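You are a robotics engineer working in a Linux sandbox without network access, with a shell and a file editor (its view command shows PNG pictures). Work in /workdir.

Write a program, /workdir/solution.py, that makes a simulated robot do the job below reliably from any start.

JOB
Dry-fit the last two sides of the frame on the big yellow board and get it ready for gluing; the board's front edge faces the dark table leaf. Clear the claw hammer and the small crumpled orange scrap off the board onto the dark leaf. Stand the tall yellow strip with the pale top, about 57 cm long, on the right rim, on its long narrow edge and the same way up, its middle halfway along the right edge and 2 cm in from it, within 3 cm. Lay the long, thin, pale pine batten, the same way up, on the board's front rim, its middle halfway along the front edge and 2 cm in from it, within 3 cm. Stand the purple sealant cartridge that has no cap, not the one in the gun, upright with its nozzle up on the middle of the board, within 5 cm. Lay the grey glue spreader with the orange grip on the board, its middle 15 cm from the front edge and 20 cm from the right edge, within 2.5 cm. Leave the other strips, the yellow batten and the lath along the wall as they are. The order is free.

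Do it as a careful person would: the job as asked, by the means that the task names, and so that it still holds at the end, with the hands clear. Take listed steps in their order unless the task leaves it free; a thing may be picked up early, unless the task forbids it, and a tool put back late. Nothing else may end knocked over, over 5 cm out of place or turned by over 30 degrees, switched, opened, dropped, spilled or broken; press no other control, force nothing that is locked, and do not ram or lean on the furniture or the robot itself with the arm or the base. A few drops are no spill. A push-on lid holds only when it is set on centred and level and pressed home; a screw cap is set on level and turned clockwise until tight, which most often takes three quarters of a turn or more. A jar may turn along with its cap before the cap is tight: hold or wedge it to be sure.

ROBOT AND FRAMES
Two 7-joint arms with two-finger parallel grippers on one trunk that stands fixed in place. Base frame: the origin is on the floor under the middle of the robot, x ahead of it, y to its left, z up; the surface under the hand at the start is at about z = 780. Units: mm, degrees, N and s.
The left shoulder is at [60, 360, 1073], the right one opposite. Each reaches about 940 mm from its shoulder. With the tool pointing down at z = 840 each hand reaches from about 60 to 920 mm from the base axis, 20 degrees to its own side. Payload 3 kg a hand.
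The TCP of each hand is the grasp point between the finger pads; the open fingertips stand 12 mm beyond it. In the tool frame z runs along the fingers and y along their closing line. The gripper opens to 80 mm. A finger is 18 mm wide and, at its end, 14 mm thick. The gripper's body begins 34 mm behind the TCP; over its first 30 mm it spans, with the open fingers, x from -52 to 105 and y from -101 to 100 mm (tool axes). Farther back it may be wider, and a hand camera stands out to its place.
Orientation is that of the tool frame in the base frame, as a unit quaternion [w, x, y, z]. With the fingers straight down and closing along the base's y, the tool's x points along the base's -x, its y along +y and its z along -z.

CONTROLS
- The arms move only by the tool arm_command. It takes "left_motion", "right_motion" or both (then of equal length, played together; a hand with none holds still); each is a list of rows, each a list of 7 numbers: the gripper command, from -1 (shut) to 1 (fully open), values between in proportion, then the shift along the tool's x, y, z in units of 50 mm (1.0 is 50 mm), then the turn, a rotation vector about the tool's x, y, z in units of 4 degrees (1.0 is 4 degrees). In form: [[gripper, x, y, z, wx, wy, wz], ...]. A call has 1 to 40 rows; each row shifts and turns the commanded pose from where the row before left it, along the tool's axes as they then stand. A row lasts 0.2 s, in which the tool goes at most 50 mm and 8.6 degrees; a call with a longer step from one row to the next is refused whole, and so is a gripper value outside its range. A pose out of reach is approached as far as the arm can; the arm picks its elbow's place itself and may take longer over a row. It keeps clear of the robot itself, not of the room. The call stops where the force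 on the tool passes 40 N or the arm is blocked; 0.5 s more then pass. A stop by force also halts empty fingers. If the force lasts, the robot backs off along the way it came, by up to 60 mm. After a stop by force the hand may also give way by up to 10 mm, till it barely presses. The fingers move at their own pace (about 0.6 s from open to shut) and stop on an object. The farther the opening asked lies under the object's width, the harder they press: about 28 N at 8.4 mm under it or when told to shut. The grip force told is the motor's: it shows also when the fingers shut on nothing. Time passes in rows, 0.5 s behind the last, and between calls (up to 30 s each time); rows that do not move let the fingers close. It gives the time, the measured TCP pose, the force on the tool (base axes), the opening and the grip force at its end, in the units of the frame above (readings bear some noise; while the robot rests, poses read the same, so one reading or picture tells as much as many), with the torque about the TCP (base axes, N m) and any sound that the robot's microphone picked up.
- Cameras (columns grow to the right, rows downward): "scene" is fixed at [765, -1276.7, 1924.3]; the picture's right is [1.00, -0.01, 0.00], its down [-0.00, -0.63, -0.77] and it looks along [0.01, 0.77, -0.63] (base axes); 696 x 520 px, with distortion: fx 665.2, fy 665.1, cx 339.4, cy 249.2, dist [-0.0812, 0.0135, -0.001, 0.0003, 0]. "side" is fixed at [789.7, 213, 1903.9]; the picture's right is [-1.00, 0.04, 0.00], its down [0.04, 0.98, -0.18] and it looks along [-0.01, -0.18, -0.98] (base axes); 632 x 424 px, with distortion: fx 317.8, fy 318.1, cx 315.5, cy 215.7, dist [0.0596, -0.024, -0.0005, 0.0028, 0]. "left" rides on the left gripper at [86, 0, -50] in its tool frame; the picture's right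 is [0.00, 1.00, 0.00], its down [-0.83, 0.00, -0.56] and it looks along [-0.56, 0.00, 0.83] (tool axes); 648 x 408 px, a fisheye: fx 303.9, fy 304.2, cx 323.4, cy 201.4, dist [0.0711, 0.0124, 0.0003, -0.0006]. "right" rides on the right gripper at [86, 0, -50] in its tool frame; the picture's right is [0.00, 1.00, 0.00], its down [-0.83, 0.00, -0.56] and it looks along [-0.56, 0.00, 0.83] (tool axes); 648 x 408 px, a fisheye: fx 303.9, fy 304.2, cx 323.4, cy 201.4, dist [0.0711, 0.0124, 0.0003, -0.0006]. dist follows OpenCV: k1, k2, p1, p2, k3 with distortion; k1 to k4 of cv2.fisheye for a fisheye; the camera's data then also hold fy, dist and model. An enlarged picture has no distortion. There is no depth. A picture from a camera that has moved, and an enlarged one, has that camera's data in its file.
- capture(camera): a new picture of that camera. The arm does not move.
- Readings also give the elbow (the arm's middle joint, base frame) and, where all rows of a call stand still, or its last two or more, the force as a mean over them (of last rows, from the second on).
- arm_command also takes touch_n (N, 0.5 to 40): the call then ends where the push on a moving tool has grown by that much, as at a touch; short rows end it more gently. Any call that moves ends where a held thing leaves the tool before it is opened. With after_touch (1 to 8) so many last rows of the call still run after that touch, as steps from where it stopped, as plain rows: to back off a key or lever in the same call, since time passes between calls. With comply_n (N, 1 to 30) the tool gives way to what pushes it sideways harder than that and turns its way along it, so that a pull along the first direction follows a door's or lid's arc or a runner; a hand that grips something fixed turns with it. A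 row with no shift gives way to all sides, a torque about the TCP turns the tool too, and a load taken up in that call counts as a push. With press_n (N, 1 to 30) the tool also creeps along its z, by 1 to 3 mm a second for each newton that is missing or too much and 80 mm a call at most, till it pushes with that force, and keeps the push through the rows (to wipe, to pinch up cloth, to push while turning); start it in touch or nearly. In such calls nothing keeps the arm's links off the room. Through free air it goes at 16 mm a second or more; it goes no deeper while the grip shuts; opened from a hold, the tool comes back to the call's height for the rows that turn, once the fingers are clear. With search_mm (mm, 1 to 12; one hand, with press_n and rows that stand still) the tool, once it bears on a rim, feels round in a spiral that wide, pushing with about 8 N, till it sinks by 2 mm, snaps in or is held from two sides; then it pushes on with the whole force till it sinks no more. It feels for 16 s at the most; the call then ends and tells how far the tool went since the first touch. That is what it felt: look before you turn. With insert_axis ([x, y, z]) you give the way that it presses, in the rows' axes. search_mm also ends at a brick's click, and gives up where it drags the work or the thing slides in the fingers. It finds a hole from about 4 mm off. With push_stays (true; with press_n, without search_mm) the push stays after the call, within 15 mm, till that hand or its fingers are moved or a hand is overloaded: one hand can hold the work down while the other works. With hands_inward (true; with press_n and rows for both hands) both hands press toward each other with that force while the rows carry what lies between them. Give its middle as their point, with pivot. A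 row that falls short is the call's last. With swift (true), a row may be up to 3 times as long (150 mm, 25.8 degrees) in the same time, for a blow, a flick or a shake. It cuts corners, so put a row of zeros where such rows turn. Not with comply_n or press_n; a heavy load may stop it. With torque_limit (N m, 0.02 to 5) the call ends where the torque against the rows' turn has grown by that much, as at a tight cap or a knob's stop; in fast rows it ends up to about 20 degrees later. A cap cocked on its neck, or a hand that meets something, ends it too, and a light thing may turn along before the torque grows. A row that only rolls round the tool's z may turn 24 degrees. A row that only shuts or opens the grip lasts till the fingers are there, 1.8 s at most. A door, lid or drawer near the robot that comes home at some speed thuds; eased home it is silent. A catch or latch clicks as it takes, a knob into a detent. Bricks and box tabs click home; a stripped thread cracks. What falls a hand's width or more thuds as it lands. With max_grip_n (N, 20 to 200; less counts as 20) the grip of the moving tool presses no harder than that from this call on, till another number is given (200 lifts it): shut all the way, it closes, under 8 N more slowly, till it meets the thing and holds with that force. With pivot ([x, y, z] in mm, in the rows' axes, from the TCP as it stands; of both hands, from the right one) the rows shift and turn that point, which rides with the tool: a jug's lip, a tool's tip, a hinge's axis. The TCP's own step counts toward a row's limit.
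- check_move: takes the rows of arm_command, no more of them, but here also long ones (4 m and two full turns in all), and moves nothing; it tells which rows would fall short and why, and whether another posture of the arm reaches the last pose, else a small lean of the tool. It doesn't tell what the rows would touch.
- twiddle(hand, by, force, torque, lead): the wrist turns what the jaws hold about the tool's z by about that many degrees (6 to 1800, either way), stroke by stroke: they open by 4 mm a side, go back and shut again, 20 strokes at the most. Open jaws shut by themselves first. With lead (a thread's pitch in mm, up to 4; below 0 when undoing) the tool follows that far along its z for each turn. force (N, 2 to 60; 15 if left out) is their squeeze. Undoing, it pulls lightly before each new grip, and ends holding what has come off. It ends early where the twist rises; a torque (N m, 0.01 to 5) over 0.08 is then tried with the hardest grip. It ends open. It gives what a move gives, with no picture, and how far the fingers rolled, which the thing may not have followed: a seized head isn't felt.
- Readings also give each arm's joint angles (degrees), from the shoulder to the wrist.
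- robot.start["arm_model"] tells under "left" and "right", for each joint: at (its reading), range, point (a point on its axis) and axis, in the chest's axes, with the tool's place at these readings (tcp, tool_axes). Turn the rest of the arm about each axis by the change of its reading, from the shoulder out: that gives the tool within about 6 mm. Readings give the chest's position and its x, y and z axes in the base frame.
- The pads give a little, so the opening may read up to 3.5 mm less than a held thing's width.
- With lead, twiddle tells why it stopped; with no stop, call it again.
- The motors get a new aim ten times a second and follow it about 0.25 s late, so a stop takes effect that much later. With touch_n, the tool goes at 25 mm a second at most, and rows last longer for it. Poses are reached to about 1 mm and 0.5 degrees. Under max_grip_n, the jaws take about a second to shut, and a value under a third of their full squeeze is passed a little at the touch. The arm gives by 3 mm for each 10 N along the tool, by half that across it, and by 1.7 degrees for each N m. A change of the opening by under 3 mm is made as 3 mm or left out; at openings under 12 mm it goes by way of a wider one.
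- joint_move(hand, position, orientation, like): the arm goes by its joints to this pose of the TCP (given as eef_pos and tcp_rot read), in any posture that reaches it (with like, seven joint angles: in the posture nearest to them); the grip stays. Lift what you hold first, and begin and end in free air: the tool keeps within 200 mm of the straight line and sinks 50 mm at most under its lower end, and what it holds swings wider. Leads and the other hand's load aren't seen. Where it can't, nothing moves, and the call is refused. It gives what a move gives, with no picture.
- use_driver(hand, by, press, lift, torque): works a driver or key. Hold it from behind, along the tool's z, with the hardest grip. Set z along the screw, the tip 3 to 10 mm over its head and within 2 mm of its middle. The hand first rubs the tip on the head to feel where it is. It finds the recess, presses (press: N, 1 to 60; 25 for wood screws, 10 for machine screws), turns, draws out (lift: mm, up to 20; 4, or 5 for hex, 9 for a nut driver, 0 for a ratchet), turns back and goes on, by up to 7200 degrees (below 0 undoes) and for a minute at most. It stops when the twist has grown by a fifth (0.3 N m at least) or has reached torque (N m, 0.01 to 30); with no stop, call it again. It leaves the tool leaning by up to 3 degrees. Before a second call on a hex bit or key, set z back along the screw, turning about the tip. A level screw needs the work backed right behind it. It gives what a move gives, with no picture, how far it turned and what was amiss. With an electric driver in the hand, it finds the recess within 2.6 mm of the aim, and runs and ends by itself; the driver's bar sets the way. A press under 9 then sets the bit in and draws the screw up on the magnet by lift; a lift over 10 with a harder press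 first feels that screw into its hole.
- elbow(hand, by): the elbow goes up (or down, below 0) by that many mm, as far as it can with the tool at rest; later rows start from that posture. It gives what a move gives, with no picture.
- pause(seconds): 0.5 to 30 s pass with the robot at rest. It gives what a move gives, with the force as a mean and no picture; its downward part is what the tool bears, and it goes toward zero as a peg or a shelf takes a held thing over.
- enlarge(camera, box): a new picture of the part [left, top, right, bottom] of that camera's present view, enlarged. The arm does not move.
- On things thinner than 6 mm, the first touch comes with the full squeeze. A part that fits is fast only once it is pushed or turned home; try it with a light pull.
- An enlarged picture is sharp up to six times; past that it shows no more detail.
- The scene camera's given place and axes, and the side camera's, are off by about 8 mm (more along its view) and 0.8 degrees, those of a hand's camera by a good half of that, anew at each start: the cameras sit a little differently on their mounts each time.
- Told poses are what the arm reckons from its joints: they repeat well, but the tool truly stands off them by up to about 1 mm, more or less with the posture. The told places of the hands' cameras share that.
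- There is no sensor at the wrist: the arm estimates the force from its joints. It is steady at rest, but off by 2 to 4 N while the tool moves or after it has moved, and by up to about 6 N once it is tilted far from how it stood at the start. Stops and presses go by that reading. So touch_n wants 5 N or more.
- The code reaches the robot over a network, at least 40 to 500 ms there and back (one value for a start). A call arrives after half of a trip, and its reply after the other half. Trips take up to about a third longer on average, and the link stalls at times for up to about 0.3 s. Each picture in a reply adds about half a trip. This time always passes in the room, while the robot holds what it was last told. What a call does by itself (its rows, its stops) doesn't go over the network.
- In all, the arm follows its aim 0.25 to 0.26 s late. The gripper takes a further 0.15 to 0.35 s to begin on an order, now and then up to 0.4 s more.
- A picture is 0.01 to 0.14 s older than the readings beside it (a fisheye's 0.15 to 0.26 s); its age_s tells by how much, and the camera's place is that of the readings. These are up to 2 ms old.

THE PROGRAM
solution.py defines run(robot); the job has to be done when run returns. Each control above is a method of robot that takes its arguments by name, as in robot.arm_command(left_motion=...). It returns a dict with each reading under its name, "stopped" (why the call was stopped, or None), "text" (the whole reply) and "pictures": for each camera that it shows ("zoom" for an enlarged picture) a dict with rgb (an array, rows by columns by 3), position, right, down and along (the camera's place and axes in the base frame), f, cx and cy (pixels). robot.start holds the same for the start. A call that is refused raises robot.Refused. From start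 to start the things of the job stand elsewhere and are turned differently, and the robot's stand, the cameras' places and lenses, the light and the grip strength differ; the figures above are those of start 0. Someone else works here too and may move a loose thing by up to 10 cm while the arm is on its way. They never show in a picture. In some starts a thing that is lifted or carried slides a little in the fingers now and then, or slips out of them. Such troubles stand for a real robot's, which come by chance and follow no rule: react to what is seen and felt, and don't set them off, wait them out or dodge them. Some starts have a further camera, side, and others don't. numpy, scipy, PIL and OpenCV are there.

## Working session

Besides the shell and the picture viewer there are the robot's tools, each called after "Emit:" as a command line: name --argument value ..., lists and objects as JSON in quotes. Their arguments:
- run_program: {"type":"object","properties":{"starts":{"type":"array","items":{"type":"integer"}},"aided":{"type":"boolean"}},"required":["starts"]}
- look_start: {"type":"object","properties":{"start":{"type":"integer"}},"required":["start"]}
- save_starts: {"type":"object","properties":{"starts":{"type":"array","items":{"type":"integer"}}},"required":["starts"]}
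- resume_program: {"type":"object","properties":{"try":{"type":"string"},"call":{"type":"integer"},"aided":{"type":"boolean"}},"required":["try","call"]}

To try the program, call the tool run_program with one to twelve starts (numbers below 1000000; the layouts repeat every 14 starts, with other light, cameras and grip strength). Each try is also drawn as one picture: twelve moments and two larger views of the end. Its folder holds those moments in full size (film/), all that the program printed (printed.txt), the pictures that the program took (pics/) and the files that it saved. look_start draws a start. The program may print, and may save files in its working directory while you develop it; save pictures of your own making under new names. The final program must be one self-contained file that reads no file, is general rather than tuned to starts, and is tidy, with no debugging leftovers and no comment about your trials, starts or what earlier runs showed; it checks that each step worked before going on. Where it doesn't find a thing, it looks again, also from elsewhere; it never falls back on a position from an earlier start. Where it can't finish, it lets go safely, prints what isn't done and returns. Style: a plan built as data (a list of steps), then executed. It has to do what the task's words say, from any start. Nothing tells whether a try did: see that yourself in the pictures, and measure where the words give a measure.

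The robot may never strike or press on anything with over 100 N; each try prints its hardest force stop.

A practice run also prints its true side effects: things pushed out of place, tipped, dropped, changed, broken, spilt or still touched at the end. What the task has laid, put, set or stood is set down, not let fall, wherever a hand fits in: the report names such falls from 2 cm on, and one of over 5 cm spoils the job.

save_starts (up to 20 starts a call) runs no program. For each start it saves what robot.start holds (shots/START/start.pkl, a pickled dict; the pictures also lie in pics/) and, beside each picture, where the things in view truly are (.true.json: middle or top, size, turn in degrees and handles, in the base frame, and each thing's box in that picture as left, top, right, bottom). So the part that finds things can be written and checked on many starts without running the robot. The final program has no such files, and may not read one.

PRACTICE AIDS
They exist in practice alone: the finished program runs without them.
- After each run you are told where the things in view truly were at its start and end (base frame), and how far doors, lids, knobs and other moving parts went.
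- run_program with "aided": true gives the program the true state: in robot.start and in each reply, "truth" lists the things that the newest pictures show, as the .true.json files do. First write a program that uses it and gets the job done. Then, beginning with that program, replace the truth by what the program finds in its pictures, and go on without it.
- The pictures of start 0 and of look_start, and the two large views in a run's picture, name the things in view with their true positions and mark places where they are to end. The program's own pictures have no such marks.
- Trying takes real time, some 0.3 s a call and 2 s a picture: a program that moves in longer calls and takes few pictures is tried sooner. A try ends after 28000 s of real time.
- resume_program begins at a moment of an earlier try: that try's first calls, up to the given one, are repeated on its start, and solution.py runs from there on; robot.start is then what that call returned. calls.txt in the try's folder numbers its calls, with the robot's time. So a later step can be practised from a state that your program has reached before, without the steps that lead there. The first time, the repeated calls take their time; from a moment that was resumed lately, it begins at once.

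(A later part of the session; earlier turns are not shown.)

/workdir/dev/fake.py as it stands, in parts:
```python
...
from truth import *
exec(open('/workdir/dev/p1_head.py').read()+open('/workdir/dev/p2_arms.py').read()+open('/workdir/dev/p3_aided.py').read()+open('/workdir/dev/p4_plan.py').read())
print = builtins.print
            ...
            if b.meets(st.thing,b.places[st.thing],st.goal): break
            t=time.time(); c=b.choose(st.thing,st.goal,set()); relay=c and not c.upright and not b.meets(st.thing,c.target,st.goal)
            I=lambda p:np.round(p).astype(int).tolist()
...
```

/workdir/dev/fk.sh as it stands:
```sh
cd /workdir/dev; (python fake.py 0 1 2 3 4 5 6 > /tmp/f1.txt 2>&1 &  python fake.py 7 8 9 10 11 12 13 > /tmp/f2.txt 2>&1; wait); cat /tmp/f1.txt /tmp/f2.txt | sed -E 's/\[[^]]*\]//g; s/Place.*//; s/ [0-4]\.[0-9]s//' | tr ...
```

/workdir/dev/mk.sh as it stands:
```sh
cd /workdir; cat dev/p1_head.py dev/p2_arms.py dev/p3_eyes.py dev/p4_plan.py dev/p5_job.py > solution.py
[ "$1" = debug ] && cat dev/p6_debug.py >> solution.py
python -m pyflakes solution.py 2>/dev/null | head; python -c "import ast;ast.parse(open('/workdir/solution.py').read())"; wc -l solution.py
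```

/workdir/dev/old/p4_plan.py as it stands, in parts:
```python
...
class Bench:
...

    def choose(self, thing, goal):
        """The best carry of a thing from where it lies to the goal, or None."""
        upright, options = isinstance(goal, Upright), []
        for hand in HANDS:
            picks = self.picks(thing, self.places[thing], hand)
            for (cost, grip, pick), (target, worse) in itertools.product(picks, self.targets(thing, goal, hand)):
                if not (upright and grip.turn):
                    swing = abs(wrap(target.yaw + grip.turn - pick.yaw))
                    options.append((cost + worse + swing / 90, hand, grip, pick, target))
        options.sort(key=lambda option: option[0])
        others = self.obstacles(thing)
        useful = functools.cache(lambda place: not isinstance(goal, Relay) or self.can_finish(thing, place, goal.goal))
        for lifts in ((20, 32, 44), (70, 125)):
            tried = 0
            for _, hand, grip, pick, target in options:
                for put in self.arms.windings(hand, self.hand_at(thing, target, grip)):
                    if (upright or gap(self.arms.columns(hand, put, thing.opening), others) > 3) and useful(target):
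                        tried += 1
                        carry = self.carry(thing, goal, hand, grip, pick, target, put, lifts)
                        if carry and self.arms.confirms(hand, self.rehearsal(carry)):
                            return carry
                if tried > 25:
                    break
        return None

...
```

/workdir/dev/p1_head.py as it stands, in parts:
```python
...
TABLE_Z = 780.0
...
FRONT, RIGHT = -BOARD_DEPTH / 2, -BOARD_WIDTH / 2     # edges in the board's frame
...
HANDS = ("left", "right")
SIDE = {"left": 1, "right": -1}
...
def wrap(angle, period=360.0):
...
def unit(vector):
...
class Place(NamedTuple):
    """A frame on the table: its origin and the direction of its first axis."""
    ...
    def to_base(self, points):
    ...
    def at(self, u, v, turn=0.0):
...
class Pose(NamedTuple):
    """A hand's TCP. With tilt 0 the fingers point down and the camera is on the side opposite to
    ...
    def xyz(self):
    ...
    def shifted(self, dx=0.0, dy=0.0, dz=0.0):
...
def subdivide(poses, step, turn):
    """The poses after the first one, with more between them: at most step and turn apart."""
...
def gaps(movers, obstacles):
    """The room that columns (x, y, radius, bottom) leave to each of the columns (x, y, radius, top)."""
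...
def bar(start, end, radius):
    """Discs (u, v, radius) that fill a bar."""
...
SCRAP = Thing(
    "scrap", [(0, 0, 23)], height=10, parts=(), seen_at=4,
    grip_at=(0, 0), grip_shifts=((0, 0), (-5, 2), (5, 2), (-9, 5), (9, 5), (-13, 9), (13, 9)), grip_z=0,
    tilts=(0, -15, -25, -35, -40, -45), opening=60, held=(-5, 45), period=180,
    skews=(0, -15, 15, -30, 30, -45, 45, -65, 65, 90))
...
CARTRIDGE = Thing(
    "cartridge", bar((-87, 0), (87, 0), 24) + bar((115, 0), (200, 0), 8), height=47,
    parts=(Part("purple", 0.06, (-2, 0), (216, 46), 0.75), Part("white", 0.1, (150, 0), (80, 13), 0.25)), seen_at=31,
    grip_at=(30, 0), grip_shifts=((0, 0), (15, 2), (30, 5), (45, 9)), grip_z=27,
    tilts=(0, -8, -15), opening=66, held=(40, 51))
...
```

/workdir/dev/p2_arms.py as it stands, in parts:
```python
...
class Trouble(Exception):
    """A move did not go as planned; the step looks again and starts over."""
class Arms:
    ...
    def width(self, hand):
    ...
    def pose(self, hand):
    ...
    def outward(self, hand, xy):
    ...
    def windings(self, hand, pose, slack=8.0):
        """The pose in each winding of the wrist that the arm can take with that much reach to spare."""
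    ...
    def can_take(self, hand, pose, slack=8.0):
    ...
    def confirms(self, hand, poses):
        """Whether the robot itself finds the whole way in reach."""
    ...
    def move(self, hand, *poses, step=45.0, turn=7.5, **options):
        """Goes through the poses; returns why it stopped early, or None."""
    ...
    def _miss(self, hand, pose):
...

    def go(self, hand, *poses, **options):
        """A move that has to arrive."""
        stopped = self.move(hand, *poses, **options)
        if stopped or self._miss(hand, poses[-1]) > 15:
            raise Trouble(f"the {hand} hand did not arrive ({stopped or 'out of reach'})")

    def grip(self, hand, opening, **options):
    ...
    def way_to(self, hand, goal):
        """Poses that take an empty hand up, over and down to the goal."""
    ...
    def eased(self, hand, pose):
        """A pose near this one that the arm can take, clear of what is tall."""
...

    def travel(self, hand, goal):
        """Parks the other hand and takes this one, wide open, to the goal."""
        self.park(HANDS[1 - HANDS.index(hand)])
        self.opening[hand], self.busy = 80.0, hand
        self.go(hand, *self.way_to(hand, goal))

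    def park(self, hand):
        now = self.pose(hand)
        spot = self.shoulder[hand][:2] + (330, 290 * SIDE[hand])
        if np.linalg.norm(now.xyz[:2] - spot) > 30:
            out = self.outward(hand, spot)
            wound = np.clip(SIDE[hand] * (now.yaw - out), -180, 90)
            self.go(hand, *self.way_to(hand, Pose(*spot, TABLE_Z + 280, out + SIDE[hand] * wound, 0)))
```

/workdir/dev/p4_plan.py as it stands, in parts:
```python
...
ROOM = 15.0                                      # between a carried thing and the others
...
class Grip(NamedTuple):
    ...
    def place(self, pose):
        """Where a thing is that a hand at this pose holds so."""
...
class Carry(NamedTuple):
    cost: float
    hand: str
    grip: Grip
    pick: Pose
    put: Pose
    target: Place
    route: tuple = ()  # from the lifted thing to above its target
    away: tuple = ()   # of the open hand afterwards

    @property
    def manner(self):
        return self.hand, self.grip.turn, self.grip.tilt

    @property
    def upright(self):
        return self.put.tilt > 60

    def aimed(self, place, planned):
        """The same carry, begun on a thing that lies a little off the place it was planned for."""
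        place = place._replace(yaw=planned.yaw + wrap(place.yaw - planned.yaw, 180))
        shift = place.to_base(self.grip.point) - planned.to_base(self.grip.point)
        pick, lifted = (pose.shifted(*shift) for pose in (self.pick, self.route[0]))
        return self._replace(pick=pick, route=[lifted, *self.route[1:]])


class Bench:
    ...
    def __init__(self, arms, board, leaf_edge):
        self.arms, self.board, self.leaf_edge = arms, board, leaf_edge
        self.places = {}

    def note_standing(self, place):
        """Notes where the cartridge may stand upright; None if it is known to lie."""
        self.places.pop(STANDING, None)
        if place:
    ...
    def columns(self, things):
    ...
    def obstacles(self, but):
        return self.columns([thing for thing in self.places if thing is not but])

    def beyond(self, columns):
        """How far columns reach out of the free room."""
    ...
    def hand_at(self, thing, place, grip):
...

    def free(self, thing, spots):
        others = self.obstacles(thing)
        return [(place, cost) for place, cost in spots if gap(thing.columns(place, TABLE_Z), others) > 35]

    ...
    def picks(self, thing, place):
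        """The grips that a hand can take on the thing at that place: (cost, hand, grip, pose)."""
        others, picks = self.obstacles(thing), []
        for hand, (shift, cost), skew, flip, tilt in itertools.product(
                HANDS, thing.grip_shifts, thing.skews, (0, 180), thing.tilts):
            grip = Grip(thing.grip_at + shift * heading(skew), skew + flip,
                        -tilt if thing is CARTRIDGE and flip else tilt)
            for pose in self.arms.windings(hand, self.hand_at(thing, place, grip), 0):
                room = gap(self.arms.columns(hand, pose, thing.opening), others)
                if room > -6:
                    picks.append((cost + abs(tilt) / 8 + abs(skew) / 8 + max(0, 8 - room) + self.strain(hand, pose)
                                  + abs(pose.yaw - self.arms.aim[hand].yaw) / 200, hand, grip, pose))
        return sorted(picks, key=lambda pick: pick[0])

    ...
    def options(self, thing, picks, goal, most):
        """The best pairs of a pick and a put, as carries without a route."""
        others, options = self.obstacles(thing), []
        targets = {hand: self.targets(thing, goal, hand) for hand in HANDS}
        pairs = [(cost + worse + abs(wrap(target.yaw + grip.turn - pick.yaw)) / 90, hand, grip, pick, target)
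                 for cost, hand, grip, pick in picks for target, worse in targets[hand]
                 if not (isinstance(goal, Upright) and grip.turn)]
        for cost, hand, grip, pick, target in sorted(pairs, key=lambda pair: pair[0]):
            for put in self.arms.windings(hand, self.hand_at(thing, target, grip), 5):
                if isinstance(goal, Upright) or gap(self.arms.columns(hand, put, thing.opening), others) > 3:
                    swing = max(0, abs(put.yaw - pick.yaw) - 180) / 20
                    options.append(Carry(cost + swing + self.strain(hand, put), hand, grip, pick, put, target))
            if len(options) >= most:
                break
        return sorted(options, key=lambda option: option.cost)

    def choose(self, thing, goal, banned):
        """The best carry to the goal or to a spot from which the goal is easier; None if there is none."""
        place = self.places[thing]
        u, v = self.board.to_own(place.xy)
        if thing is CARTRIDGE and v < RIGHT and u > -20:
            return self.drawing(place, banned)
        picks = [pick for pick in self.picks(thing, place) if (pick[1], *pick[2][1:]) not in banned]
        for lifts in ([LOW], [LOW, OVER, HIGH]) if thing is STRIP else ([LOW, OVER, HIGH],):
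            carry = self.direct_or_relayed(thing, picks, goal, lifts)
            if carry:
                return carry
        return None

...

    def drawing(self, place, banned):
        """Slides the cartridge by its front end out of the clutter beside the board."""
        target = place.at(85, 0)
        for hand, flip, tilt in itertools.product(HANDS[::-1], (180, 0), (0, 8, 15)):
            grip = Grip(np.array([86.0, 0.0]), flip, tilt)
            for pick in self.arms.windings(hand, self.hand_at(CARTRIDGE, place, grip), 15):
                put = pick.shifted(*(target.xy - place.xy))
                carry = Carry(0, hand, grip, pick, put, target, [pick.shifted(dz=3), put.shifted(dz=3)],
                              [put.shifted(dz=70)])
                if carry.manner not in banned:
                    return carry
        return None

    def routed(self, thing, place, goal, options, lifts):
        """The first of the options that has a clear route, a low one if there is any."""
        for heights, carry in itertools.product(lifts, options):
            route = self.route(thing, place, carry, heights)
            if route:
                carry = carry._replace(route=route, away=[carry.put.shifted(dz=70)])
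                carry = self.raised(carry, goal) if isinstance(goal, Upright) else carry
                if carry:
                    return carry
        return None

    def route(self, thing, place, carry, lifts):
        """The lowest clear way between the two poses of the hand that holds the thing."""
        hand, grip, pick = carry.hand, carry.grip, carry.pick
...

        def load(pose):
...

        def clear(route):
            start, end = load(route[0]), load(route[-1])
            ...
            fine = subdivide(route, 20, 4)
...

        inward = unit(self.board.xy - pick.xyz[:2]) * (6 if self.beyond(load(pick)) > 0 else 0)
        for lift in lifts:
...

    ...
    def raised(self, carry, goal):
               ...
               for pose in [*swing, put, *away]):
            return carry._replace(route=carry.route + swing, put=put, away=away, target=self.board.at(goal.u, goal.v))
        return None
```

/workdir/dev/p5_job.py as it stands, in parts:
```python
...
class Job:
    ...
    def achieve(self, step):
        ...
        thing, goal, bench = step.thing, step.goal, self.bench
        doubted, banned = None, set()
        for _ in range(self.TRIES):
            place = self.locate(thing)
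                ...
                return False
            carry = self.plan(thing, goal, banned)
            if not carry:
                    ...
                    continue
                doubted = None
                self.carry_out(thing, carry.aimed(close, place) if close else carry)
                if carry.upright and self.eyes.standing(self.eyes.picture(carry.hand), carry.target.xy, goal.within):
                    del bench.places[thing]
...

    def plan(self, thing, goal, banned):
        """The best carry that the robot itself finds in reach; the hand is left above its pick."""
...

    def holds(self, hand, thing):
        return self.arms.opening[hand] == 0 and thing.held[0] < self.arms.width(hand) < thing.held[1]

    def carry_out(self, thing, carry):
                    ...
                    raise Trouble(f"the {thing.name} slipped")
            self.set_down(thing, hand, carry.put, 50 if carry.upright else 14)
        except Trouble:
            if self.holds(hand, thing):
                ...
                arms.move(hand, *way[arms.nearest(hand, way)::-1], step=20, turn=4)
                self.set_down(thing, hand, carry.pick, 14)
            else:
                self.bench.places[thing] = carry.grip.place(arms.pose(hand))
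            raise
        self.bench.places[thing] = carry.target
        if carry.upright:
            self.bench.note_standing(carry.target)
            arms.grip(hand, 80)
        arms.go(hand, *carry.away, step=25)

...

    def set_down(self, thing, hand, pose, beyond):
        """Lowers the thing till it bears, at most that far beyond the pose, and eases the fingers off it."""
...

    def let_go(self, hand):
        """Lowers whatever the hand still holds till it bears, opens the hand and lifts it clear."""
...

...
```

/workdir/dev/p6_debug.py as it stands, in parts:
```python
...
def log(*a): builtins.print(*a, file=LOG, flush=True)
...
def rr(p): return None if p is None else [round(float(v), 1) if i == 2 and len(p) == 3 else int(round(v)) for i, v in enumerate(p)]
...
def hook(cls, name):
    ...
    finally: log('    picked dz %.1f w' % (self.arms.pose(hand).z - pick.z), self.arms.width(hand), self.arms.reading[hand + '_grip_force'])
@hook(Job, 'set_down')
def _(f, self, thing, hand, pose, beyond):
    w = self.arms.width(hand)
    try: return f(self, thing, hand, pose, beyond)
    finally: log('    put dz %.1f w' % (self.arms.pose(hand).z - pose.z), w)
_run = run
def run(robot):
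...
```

```bash
cd /workdir/dev; python - <<'E'
def sub(f, a, b):
    s=open(f).read(); assert s.count(a)==1, (f,a,s.count(a)); open(f,'w').write(s.replace(a,b))
f='p2_arms.py'
sub(f,'''    def go(self, hand, *poses, **options):
        """A move that has to arrive."""
        stopped = self.move(hand, *poses, **options)
        if stopped or self._miss(hand, poses[-1]) > 15:
            raise Trouble(f"the {hand} hand did not arrive ({stopped or 'out of reach'})")
''','''    def _expect(self, hand, pose, stopped):
        if stopped or self._miss(hand, pose) > 15:
            raise Trouble(f"the {hand} hand did not arrive ({stopped or 'out of reach'})")

    def go(self, hand, *poses, **options):
        """A move that has to arrive."""
        self._expect(hand, poses[-1], self.move(hand, *poses, **options))
''')
s=open(f).read(); i=s.index('    def travel(self')
s=s[:i]+'''    def travel(self, hand, goal):
        """Parks the other hand and takes this one, wide open, to the goal; anew if its upper arm gets twisted."""
        self.park(HANDS[1 - HANDS.index(hand)])
        self.opening[hand], self.busy = 80.0, hand
        stopped = self.move(hand, *self.way_to(hand, goal))
        if abs(self.reading[hand + "_joint angles"][2]) > 80:
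            self.park(hand)
            stopped = self.move(hand, *self.way_to(hand, goal))
        self._expect(hand, goal, stopped)

    def park(self, hand):
        """Takes the hand out to its side and untwists the upper arm there."""
        now = self.pose(hand)
        spot = self.shoulder[hand][:2] + (330, 290 * SIDE[hand])
        if np.linalg.norm(now.xyz[:2] - spot) > 30:
            out = self.outward(hand, spot)
            wound = np.clip(SIDE[hand] * (now.yaw - out), -180, 90)
            self.go(hand, *self.way_to(hand, Pose(*spot, TABLE_Z + 280, out + SIDE[hand] * wound, 0)))
        swing, _, twist, elbow, _, bend, roll = self.reading[hand + "_joint angles"]
        if abs(twist) > 35:
            with contextlib.suppress(self.robot.Refused):
                self.reading = self.robot.joint_move(
                    hand=hand, position=self.reading[hand + "_eef_pos"], orientation=self.reading[hand + "_tcp_rot"],
                    like=[swing + twist, 0, 0, elbow, 0, bend, roll])
'''
open(f,'w').write(s)

f='p4_plan.py'
sub(f,'''    @property
    def manner(self):
        return self.hand, self.grip.turn, self.grip.tilt

''','')
sub(f,'''        self.places = {}
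''','''        self.places = {}
        self.refused = []       # hands and poses that the robot has found out of reach
        self.fitted_side = np.array([(*board.to_base((u, v)), radius, TABLE_Z + 60)
                                     for u, v, radius in bar((FRONT + 10, 12 - RIGHT), (-FRONT, 12 - RIGHT), 12)])
''')
sub(f,'''        return self.columns([thing for thing in self.places if thing is not but])
''','''        return np.vstack([self.fitted_side, self.columns([thing for thing in self.places if thing is not but])])
''')
sub(f,'''    def free(self, thing, spots):''','''    def windings(self, hand, pose, slack):
        """The pose in each winding that the arm can take; none near a pose that was refused."""
        misses = [np.linalg.norm(pose.xyz - bad.xyz) + abs(wrap(pose.yaw - bad.yaw)) + 3 * abs(pose.tilt - bad.tilt)
                  for other, bad in self.refused if other == hand]
        return self.arms.windings(hand, pose, slack) if min(misses, default=np.inf) > 20 else []

    def free(self, thing, spots):''')
sub(f,'for pose in self.arms.windings(hand, self.hand_at(thing, place, grip), 0):','for pose in self.windings(hand, self.hand_at(thing, place, grip), 0):')
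sub(f,'for put in self.arms.windings(hand, self.hand_at(thing, target, grip), 5):','for put in self.windings(hand, self.hand_at(thing, target, grip), 5):')
sub(f,'def choose(self, thing, goal, banned):','def choose(self, thing, goal):')
sub(f,'''            return self.drawing(place, banned)
        picks = [pick for pick in self.picks(thing, place) if (pick[1], *pick[2][1:]) not in banned]
''','''            return self.drawing(place)
        picks = self.picks(thing, place)
''')
s=open(f).read(); i=s.index('    def drawing('); j=s.index('    def routed(')
s=s[:i]+'''    def drawing(self, place):
        """Slides the cartridge by its front end out of the clutter beside the board."""
        target = place.at(85, 0)
        for hand, flip, tilt in itertools.product(HANDS[::-1], (180, 0), (0, 8, 15)):
            grip = Grip(np.array([86.0, 0.0]), flip, tilt)
            for pick in self.windings(hand, self.hand_at(CARTRIDGE, place, grip), 15):
                put = pick.shifted(*(target.xy - place.xy))
                if self.windings(hand, put, 15):
                    route = [pick.shifted(dz=3), put.shifted(dz=3)]
                    return Carry(0, hand, grip, pick, put, target, route, [put.shifted(dz=70)])
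        return None

'''+s[j:]
open(f,'w').write(s)
sub(f,'put=put, away=away, target=self.board.at(goal.u, goal.v))','put=put, away=away)')

f='p5_job.py'
sub(f,'''        doubted, banned = None, set()
''','''        doubted = None
        bench.refused.clear()
''')
sub(f,'self.plan(thing, goal, banned)','self.plan(thing, goal)')
sub(f,'carry.target.xy, goal.within','carry.put.xyz[:2], goal.within')
s=open(f).read(); i=s.index('    def plan('); j=s.index('    def holds(')
s=s[:i]+'''    def plan(self, thing, goal):
        """The best carry that the robot itself finds in reach; the hand is left above its pick."""
        arms, bench = self.arms, self.bench
        for _ in range(self.TRIES):
            carry = bench.choose(thing, goal)
            if not carry:
                break
            hand, doubtful = carry.hand, carry.pick
            with contextlib.suppress(Trouble):
                arms.travel(hand, arms.eased(hand, carry.pick.shifted(dz=100)))
                if arms.confirms(hand, [carry.pick, *carry.route, carry.put, *carry.away]):
                    return carry
                if arms.confirms(hand, [carry.pick, carry.route[0]]):
                    doubtful = bench.hand_at(thing, carry.target, carry.grip)
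            bench.refused.append((hand, doubtful))
        return None

'''+s[j:]
open(f,'w').write(s)
sub(f,'''            self.set_down(thing, hand, carry.put, 50 if carry.upright else 14)
''','''            if not self.lower(thing, hand, carry.put) and carry.upright:
                raise Trouble("the cartridge's base did not meet the board")
''')
sub(f,'''                self.set_down(thing, hand, carry.pick, 14)
''','''                self.lower(thing, hand, carry.pick)
                self.release(hand)
''')
sub(f,'''        self.bench.places[thing] = carry.target
        if carry.upright:
            self.bench.note_standing(carry.target)
''','''        self.release(hand)
        self.bench.places[thing] = carry.target
        if carry.upright:
            self.bench.note_standing(Place(carry.put.x, carry.put.y, 0))
''')
s=open(f).read(); i=s.index('    def set_down('); j=s.index('    def let_go(')
s=s[:i]+'''    def lower(self, thing, hand, pose):
        """Lowers the thing to the pose and a little beyond; returns whether it was felt to bear."""
        arms = self.arms
        for _ in range(4):
            before = arms.pose(hand).z
            touched = arms.move(hand, pose.shifted(dz=0 if thing is SCRAP else -18), step=2.5, touch_n=7)
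            if not pose.z + 4 < arms.pose(hand).z < before - 2:
                break
        return bool(touched)

    def release(self, hand):
        """Eases the fingers off a thing."""
        held = self.arms.width(hand)
        self.arms.grip(hand, held + 7)
        self.arms.grip(hand, held + 24)

'''+s[j:]
open(f,'w').write(s)

f='p6_debug.py'
sub(f,'''@hook(Job, 'set_down')
def _(f, self, thing, hand, pose, beyond):
    w = self.arms.width(hand)
    try: return f(self, thing, hand, pose, beyond)
    finally: log('    put dz %.1f w' % (self.arms.pose(hand).z - pose.z), w)
''','''@hook(Job, 'lower')
def _(f, self, thing, hand, pose):
    w = self.arms.width(hand); r = f(self, thing, hand, pose)
    log('    put dz %.1f w' % (self.arms.pose(hand).z - pose.z), w, r); return r
@hook(Arms, '_command')
def _(f, self, hand, rows, **k):
    r = f(self, hand, rows, **k); J = self.reading[hand + '_joint angles']
    if abs(J[2]) > 60: log('    t=%.0f twist' % self.reading['time_s'], hand, rr(self.pose(hand)), rr(J))
    return r
@hook(Arms, 'park')
def _(f, self, hand):
    r = f(self, hand)
    if 'pictures' not in self.reading or not self.reading['pictures']: log('    park', hand, rr(self.reading[hand + '_joint angles'])) if 0 else None
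    return r
''')
sub('fake.py','b.choose(st.thing,st.goal,set())','b.choose(st.thing,st.goal)')
E
sh fk.sh; sh mk.sh debug
```

```text
0: | ham 2.3 R 3 10 o87  | car 1.0 R 2 40 o30 | strip 2.9 L 2 10 o30 | scrap 6.8 L 3 10 o0 | batten 5.1 R 2 10 o80 | strip relay 2.1 L 2 10 o15 | strip 1.0 R 2 10 o0 | spr 4.3 R 3 40 o24 6.4s | car 0.3 L 8 40 o30 5.1s
1: | ham 2.3 R 3 10 o87  | car 1.0 R 2 40 o30 | strip 6.6 L 2 10 o74 | scrap 22.1 L 3 10 o8 | batten 7.1 R 2 10 o120 | spr 0.5 R 2 14 o24 | strip relay 7.3 L 2 10 o75 | strip 4.8 R 2 10 o45 | spr 0.1 R 2 40 o24 6.1s | car 0.4 L 8 40 o30 5.3s
2: | ham 0.8 R 3 10 o87  | car 1.0 R 2 40 o30 | strip 2.8 L 2 10 o30 | scrap 4.5 L 2 10 o0 | batten 6.1 L 2 10 o39 | strip relay 10.1 L 2 10 o15 | strip 1.9 R 2 10 o0 | spr 1.4 L 3 40 o24 5.6s | car 0.9 L 9 40 o30 5.0s
3: | ham 0.8 R 3 10 o87  | car 2.6 R 2 40 o30 | strip 0.4 L 2 10 o0 | scrap 3.6 L 3 10 o0 | batten 4.1 R 2 10 o59 | strip relay 1.3 L 2 10 o0 | strip 0.7 R 2 10 o0 | spr 4.7 R 2 40 o24 7.3s | car 1.6 L 9 40 o30 5.7s
4: | ham 2.3 R 3 10 o87  | car 1.0 R 2 40 o30 | strip 0.4 L 2 10 o0 | scrap 3.6 L 3 10 o0 | batten 3.1 R 2 10 o39 | strip relay 1.0 L 2 10 o0 9.9s | strip 0.9 R 2 10 o0 | spr 0.8 L 4 40 o24 | car 0.8 L 8 40 o30 5.6s
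5: | ham 0.7 R 3 10 o87  | car 1.0 R 2 40 o30 | strip 1.9 L 2 10 o15 | scrap 5.9 L 2 10 o0 | batten 6.1 R 2 10 o100 | strip relay 3.0 L 2 10 o15 | strip 1.5 R 2 10 o0 | spr 4.0 L 2 40 o23 | car 0.4 L 8 40 o30
6: | ham 0.8 R 3 10 o87  | car 1.0 R 2 40 o30 | strip 2.9 L 2 10 o30 | scrap 4.5 L 2 10 o0 | batten 6.1 L 2 10 o39 | spr 9.4 L 2 14 o24 | strip relay 4.1 L 2 10 o30 | strip 2.2 R 2 10 o0 | spr 0.6 L 3 40 o24 6.2s | car 0.6 L 9 40 o30 5.1s
7: | ham 2.3 L 3 10 o87  | car 1.0 R 3 14 o30 | strip 8.5 L 2 10 o89 | scrap 13.5 L 3 10 o0 | batten 9.1 R 2 10 o159 | strip relay 9.1 L 2 10 o90 | strip 7.1 R 2 10 o75 | spr 0.1 L 3 40 o23 7.4s | car 0.6 L 9 40 o30
8: | ham 0.8 R 3 10 o87  | car 1.0 R 2 40 o30 | strip 1.8 L 2 10 o15 | scrap 5.8 L 2 10 o0 | batten 6.1 R 2 10 o100 | strip relay 2.4 L 2 10 o15 | strip 3.5 R 2 10 o30 | spr 3.2 L 3 40 o24 | car 0.4 L 8 40 o30
9: | ham 0.8 R 3 10 o87  | car 1.0 R 2 40 o30 | strip 0.4 L 2 10 o0 | scrap 3.6 L 3 10 o0 | batten 4.1 R 2 10 o59 | strip relay 1.1 L 2 10 o0 | strip 0.8 R 2 10 o0 | spr 1.0 L 4 40 o23 6.6s | car 0.8 L 8 40 o30
10: | ham 2.4 R 3 36 o87  | car 1.0 R 2 40 o30 | strip 0.4 L 2 10 o0 | scrap 3.6 L 3 10 o0 | batten 3.1 R 2 10 o39 | strip relay 0.8 L 2 10 o0 | strip 1.0 R 2 10 o0 | spr 0.1 L 2 40 o23 5.4s | car 0.3 L 8 40 o30 5.4s
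11: | ham 0.8 R 3 10 o87  | car 2.6 R 2 40 o30 | strip 0.3 L 2 10 o0 | scrap 3.3 L 2 10 o0 | batten 2.9 L 2 10 o39 | strip relay 1.8 L 2 10 o0 | strip 0.7 R 2 10 o0 | spr 0.4 R 2 40 o24 7.0s | car 1.6 L 9 40 o30 5.1s
12: | ham 3.6 L 3 10 o87  | car 2.6 R 2 40 o30 | strip 3.2 L 2 10 o30 | scrap 4.5 L 2 10 o0 | batten 6.1 L 2 10 o39 | strip relay 4.1 L 2 10 o30 | strip 2.2 R 2 10 o0 | spr 0.1 R 2 40 o23 6.5s | car 0.7 L 8 40 o30 5.5s
13: | ham 2.4 R 3 10 o87  | car 1.0 R 2 40 o30 | strip 2.9 L 2 10 o30 | scrap 6.8 L 3 10 o0 | batten 5.1 R 2 10 o80 | strip relay 2.1 L 2 10 o15 | strip 1.0 R 2 10 o0 | spr 0.3 L 3 40 o24 6.3s | car 0.5 L 8 40 o30 5.9s1354 solution.py
```

```bash
cd /workdir/dev; python - <<'E'
f='p4_plan.py'
s=open(f).read(); i=s.index('        def clear(route):'); j=s.index('        inward = unit(')
s=s[:i]+'''        def holder(pose):
            return self.arms.columns(hand, pose, 40)

        def keeps_room(body, poses):
            start, end = (gaps(body(pose), others) - 1 for pose in (poses[0], poses[-1]))
            room = np.minimum(start, np.clip(end, ROOM / 2, ROOM))
            return all((gaps(body(pose), others) >= room).all() for pose in poses)

        def clear(route):
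            poses = [route[0], *subdivide(route, 20, 4)]
            reach = max(self.beyond(load(route[0])), self.beyond(load(route[-1]))) + 1
            return (keeps_room(load, poses) and all(self.beyond(load(pose)) <= reach for pose in poses)
                    and keeps_room(holder, poses) and all(self.arms.can_take(hand, pose, 0) for pose in poses[::-2]))

'''+s[j:]
open(f,'w').write(s)
E
sh fk.sh; sh mk.sh debug
```

```text
0: | ham 2.3 R 3 10 o87  | car 1.0 R 2 40 o30 | strip 2.9 L 2 10 o30 | scrap 6.8 L 3 10 o0 | batten 5.1 R 2 10 o80 | strip relay 2.1 L 2 10 o15 | strip 1.0 R 2 10 o0 | spr 4.3 R 3 40 o24 | car 0.3 L 8 40 o30
1: | ham 2.3 R 3 10 o87  | car 1.0 R 2 40 o30 | strip 6.6 L 2 10 o74 | scrap 22.7 L 3 10 o8 | batten 7.1 R 2 10 o120 | spr 0.3 L 2 14 o24 | strip relay 7.2 L 2 10 o75 | strip 4.7 R 2 10 o45 | spr 2.2 L 2 40 o24 | car 0.8 L 8 40 o30
2: | ham 0.8 R 3 10 o87  | car 1.0 R 2 40 o30 | strip 2.8 L 2 10 o30 | scrap 4.5 L 2 10 o0 | batten 6.1 L 2 10 o39 | strip relay 10.1 L 2 10 o15 | strip 1.9 R 2 10 o0 | spr 1.4 L 4 40 o24 5.5s | car 0.9 L 9 40 o30
3: | ham 0.8 R 3 10 o87  | car 2.6 R 2 40 o30 | strip 0.4 L 2 10 o0 | scrap 3.6 L 3 10 o0 | batten 4.1 R 2 10 o59 | strip relay 1.3 L 2 10 o0 | strip 0.7 R 2 10 o0 | spr 4.7 R 2 40 o24 | car 1.6 L 9 40 o30
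4: | ham 2.3 R 3 10 o87  | car 1.0 R 2 40 o30 | strip 0.4 L 2 10 o0 | scrap 3.6 L 3 10 o0 | batten 3.1 R 2 10 o39 | strip relay 1.0 L 2 10 o0 9.3s | strip 0.9 R 2 10 o0 | spr 0.8 L 4 40 o24 | car 0.8 L 8 40 o30
5: | ham 0.7 R 3 10 o87  | car 1.0 R 2 40 o30 | strip 1.9 L 2 10 o15 | scrap 5.9 L 2 10 o0 | batten 6.1 R 2 10 o100 | strip relay 3.0 L 2 10 o15 | strip 1.5 R 2 10 o0 | spr 4.0 L 2 40 o23 | car 0.4 L 8 40 o30
6: | ham 0.8 R 3 10 o87  | car 1.0 R 2 40 o30 | strip 2.9 L 2 10 o30 | scrap 4.5 L 2 10 o0 | batten 6.1 L 2 10 o39 | spr 9.4 L 2 14 o24 | strip relay 4.1 L 2 10 o30 | strip 2.2 R 2 10 o0 | spr 1.3 L 4 40 o24 5.9s | car 0.9 L 9 40 o30
7: | ham 2.3 L 3 10 o87  | car 1.0 R 3 14 o30 | strip 8.5 L 2 10 o89 | scrap 14.3 L 3 10 o0 | batten 9.1 R 2 10 o159 | strip relay 9.0 L 2 10 o90 5.9s | strip 7.1 R 2 10 o75 | spr 0.1 L 3 40 o23 7.1s | car 0.6 L 9 40 o30
8: | ham 0.8 R 3 10 o87  | car 1.0 R 2 40 o30 | strip 1.8 L 2 10 o15 | scrap 5.8 L 2 10 o0 | batten 6.1 R 2 10 o100 | strip relay 2.4 L 2 10 o15 5.2s | strip 3.5 R 2 10 o30 | spr 3.2 L 3 40 o24 | car 0.4 L 8 40 o30
9: | ham 0.8 R 3 10 o87  | car 1.0 R 2 40 o30 | strip 0.4 L 2 10 o0 | scrap 3.6 L 3 10 o0 | batten 4.1 R 2 10 o59 | strip relay 1.1 L 2 10 o0 | strip 0.8 R 2 10 o0 | spr 1.0 L 4 40 o23 6.3s | car 0.8 L 8 40 o30
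10: | ham 2.4 R 3 36 o87  | car 1.0 R 2 40 o30 | strip 0.4 L 2 10 o0 | scrap 3.6 L 3 10 o0 | batten 3.1 R 2 10 o39 | strip relay 0.8 L 2 10 o0 | strip 1.0 R 2 10 o0 | spr 0.1 L 2 40 o23 | car 0.3 L 8 40 o30
11: | ham 0.8 R 3 10 o87  | car 2.6 R 2 40 o30 | strip 0.3 L 2 10 o0 | scrap 3.3 L 2 10 o0 | batten 2.9 L 2 10 o39 | strip relay 1.8 L 2 10 o0 | strip 0.7 R 2 10 o0 | spr 0.4 R 2 40 o24 | car 1.6 L 9 40 o30
12: | ham 3.6 L 3 10 o87  | car 2.6 R 2 40 o30 | strip 3.2 L 2 10 o30 | scrap 4.5 L 2 10 o0 | batten 6.1 L 2 10 o39 | strip relay 4.1 L 2 10 o30 | strip 2.2 R 2 10 o0 | spr 0.1 R 2 40 o23 | car 0.7 L 8 40 o30
13: | ham 2.4 R 3 10 o87  | car 1.0 R 2 40 o30 | strip 2.9 L 2 10 o30 | scrap 6.8 L 3 10 o0 | batten 5.1 R 2 10 o80 | strip relay 2.1 L 2 10 o15 | strip 1.0 R 2 10 o0 | spr 0.3 L 3 40 o24 | car 0.5 L 8 40 o301359 solution.py
```

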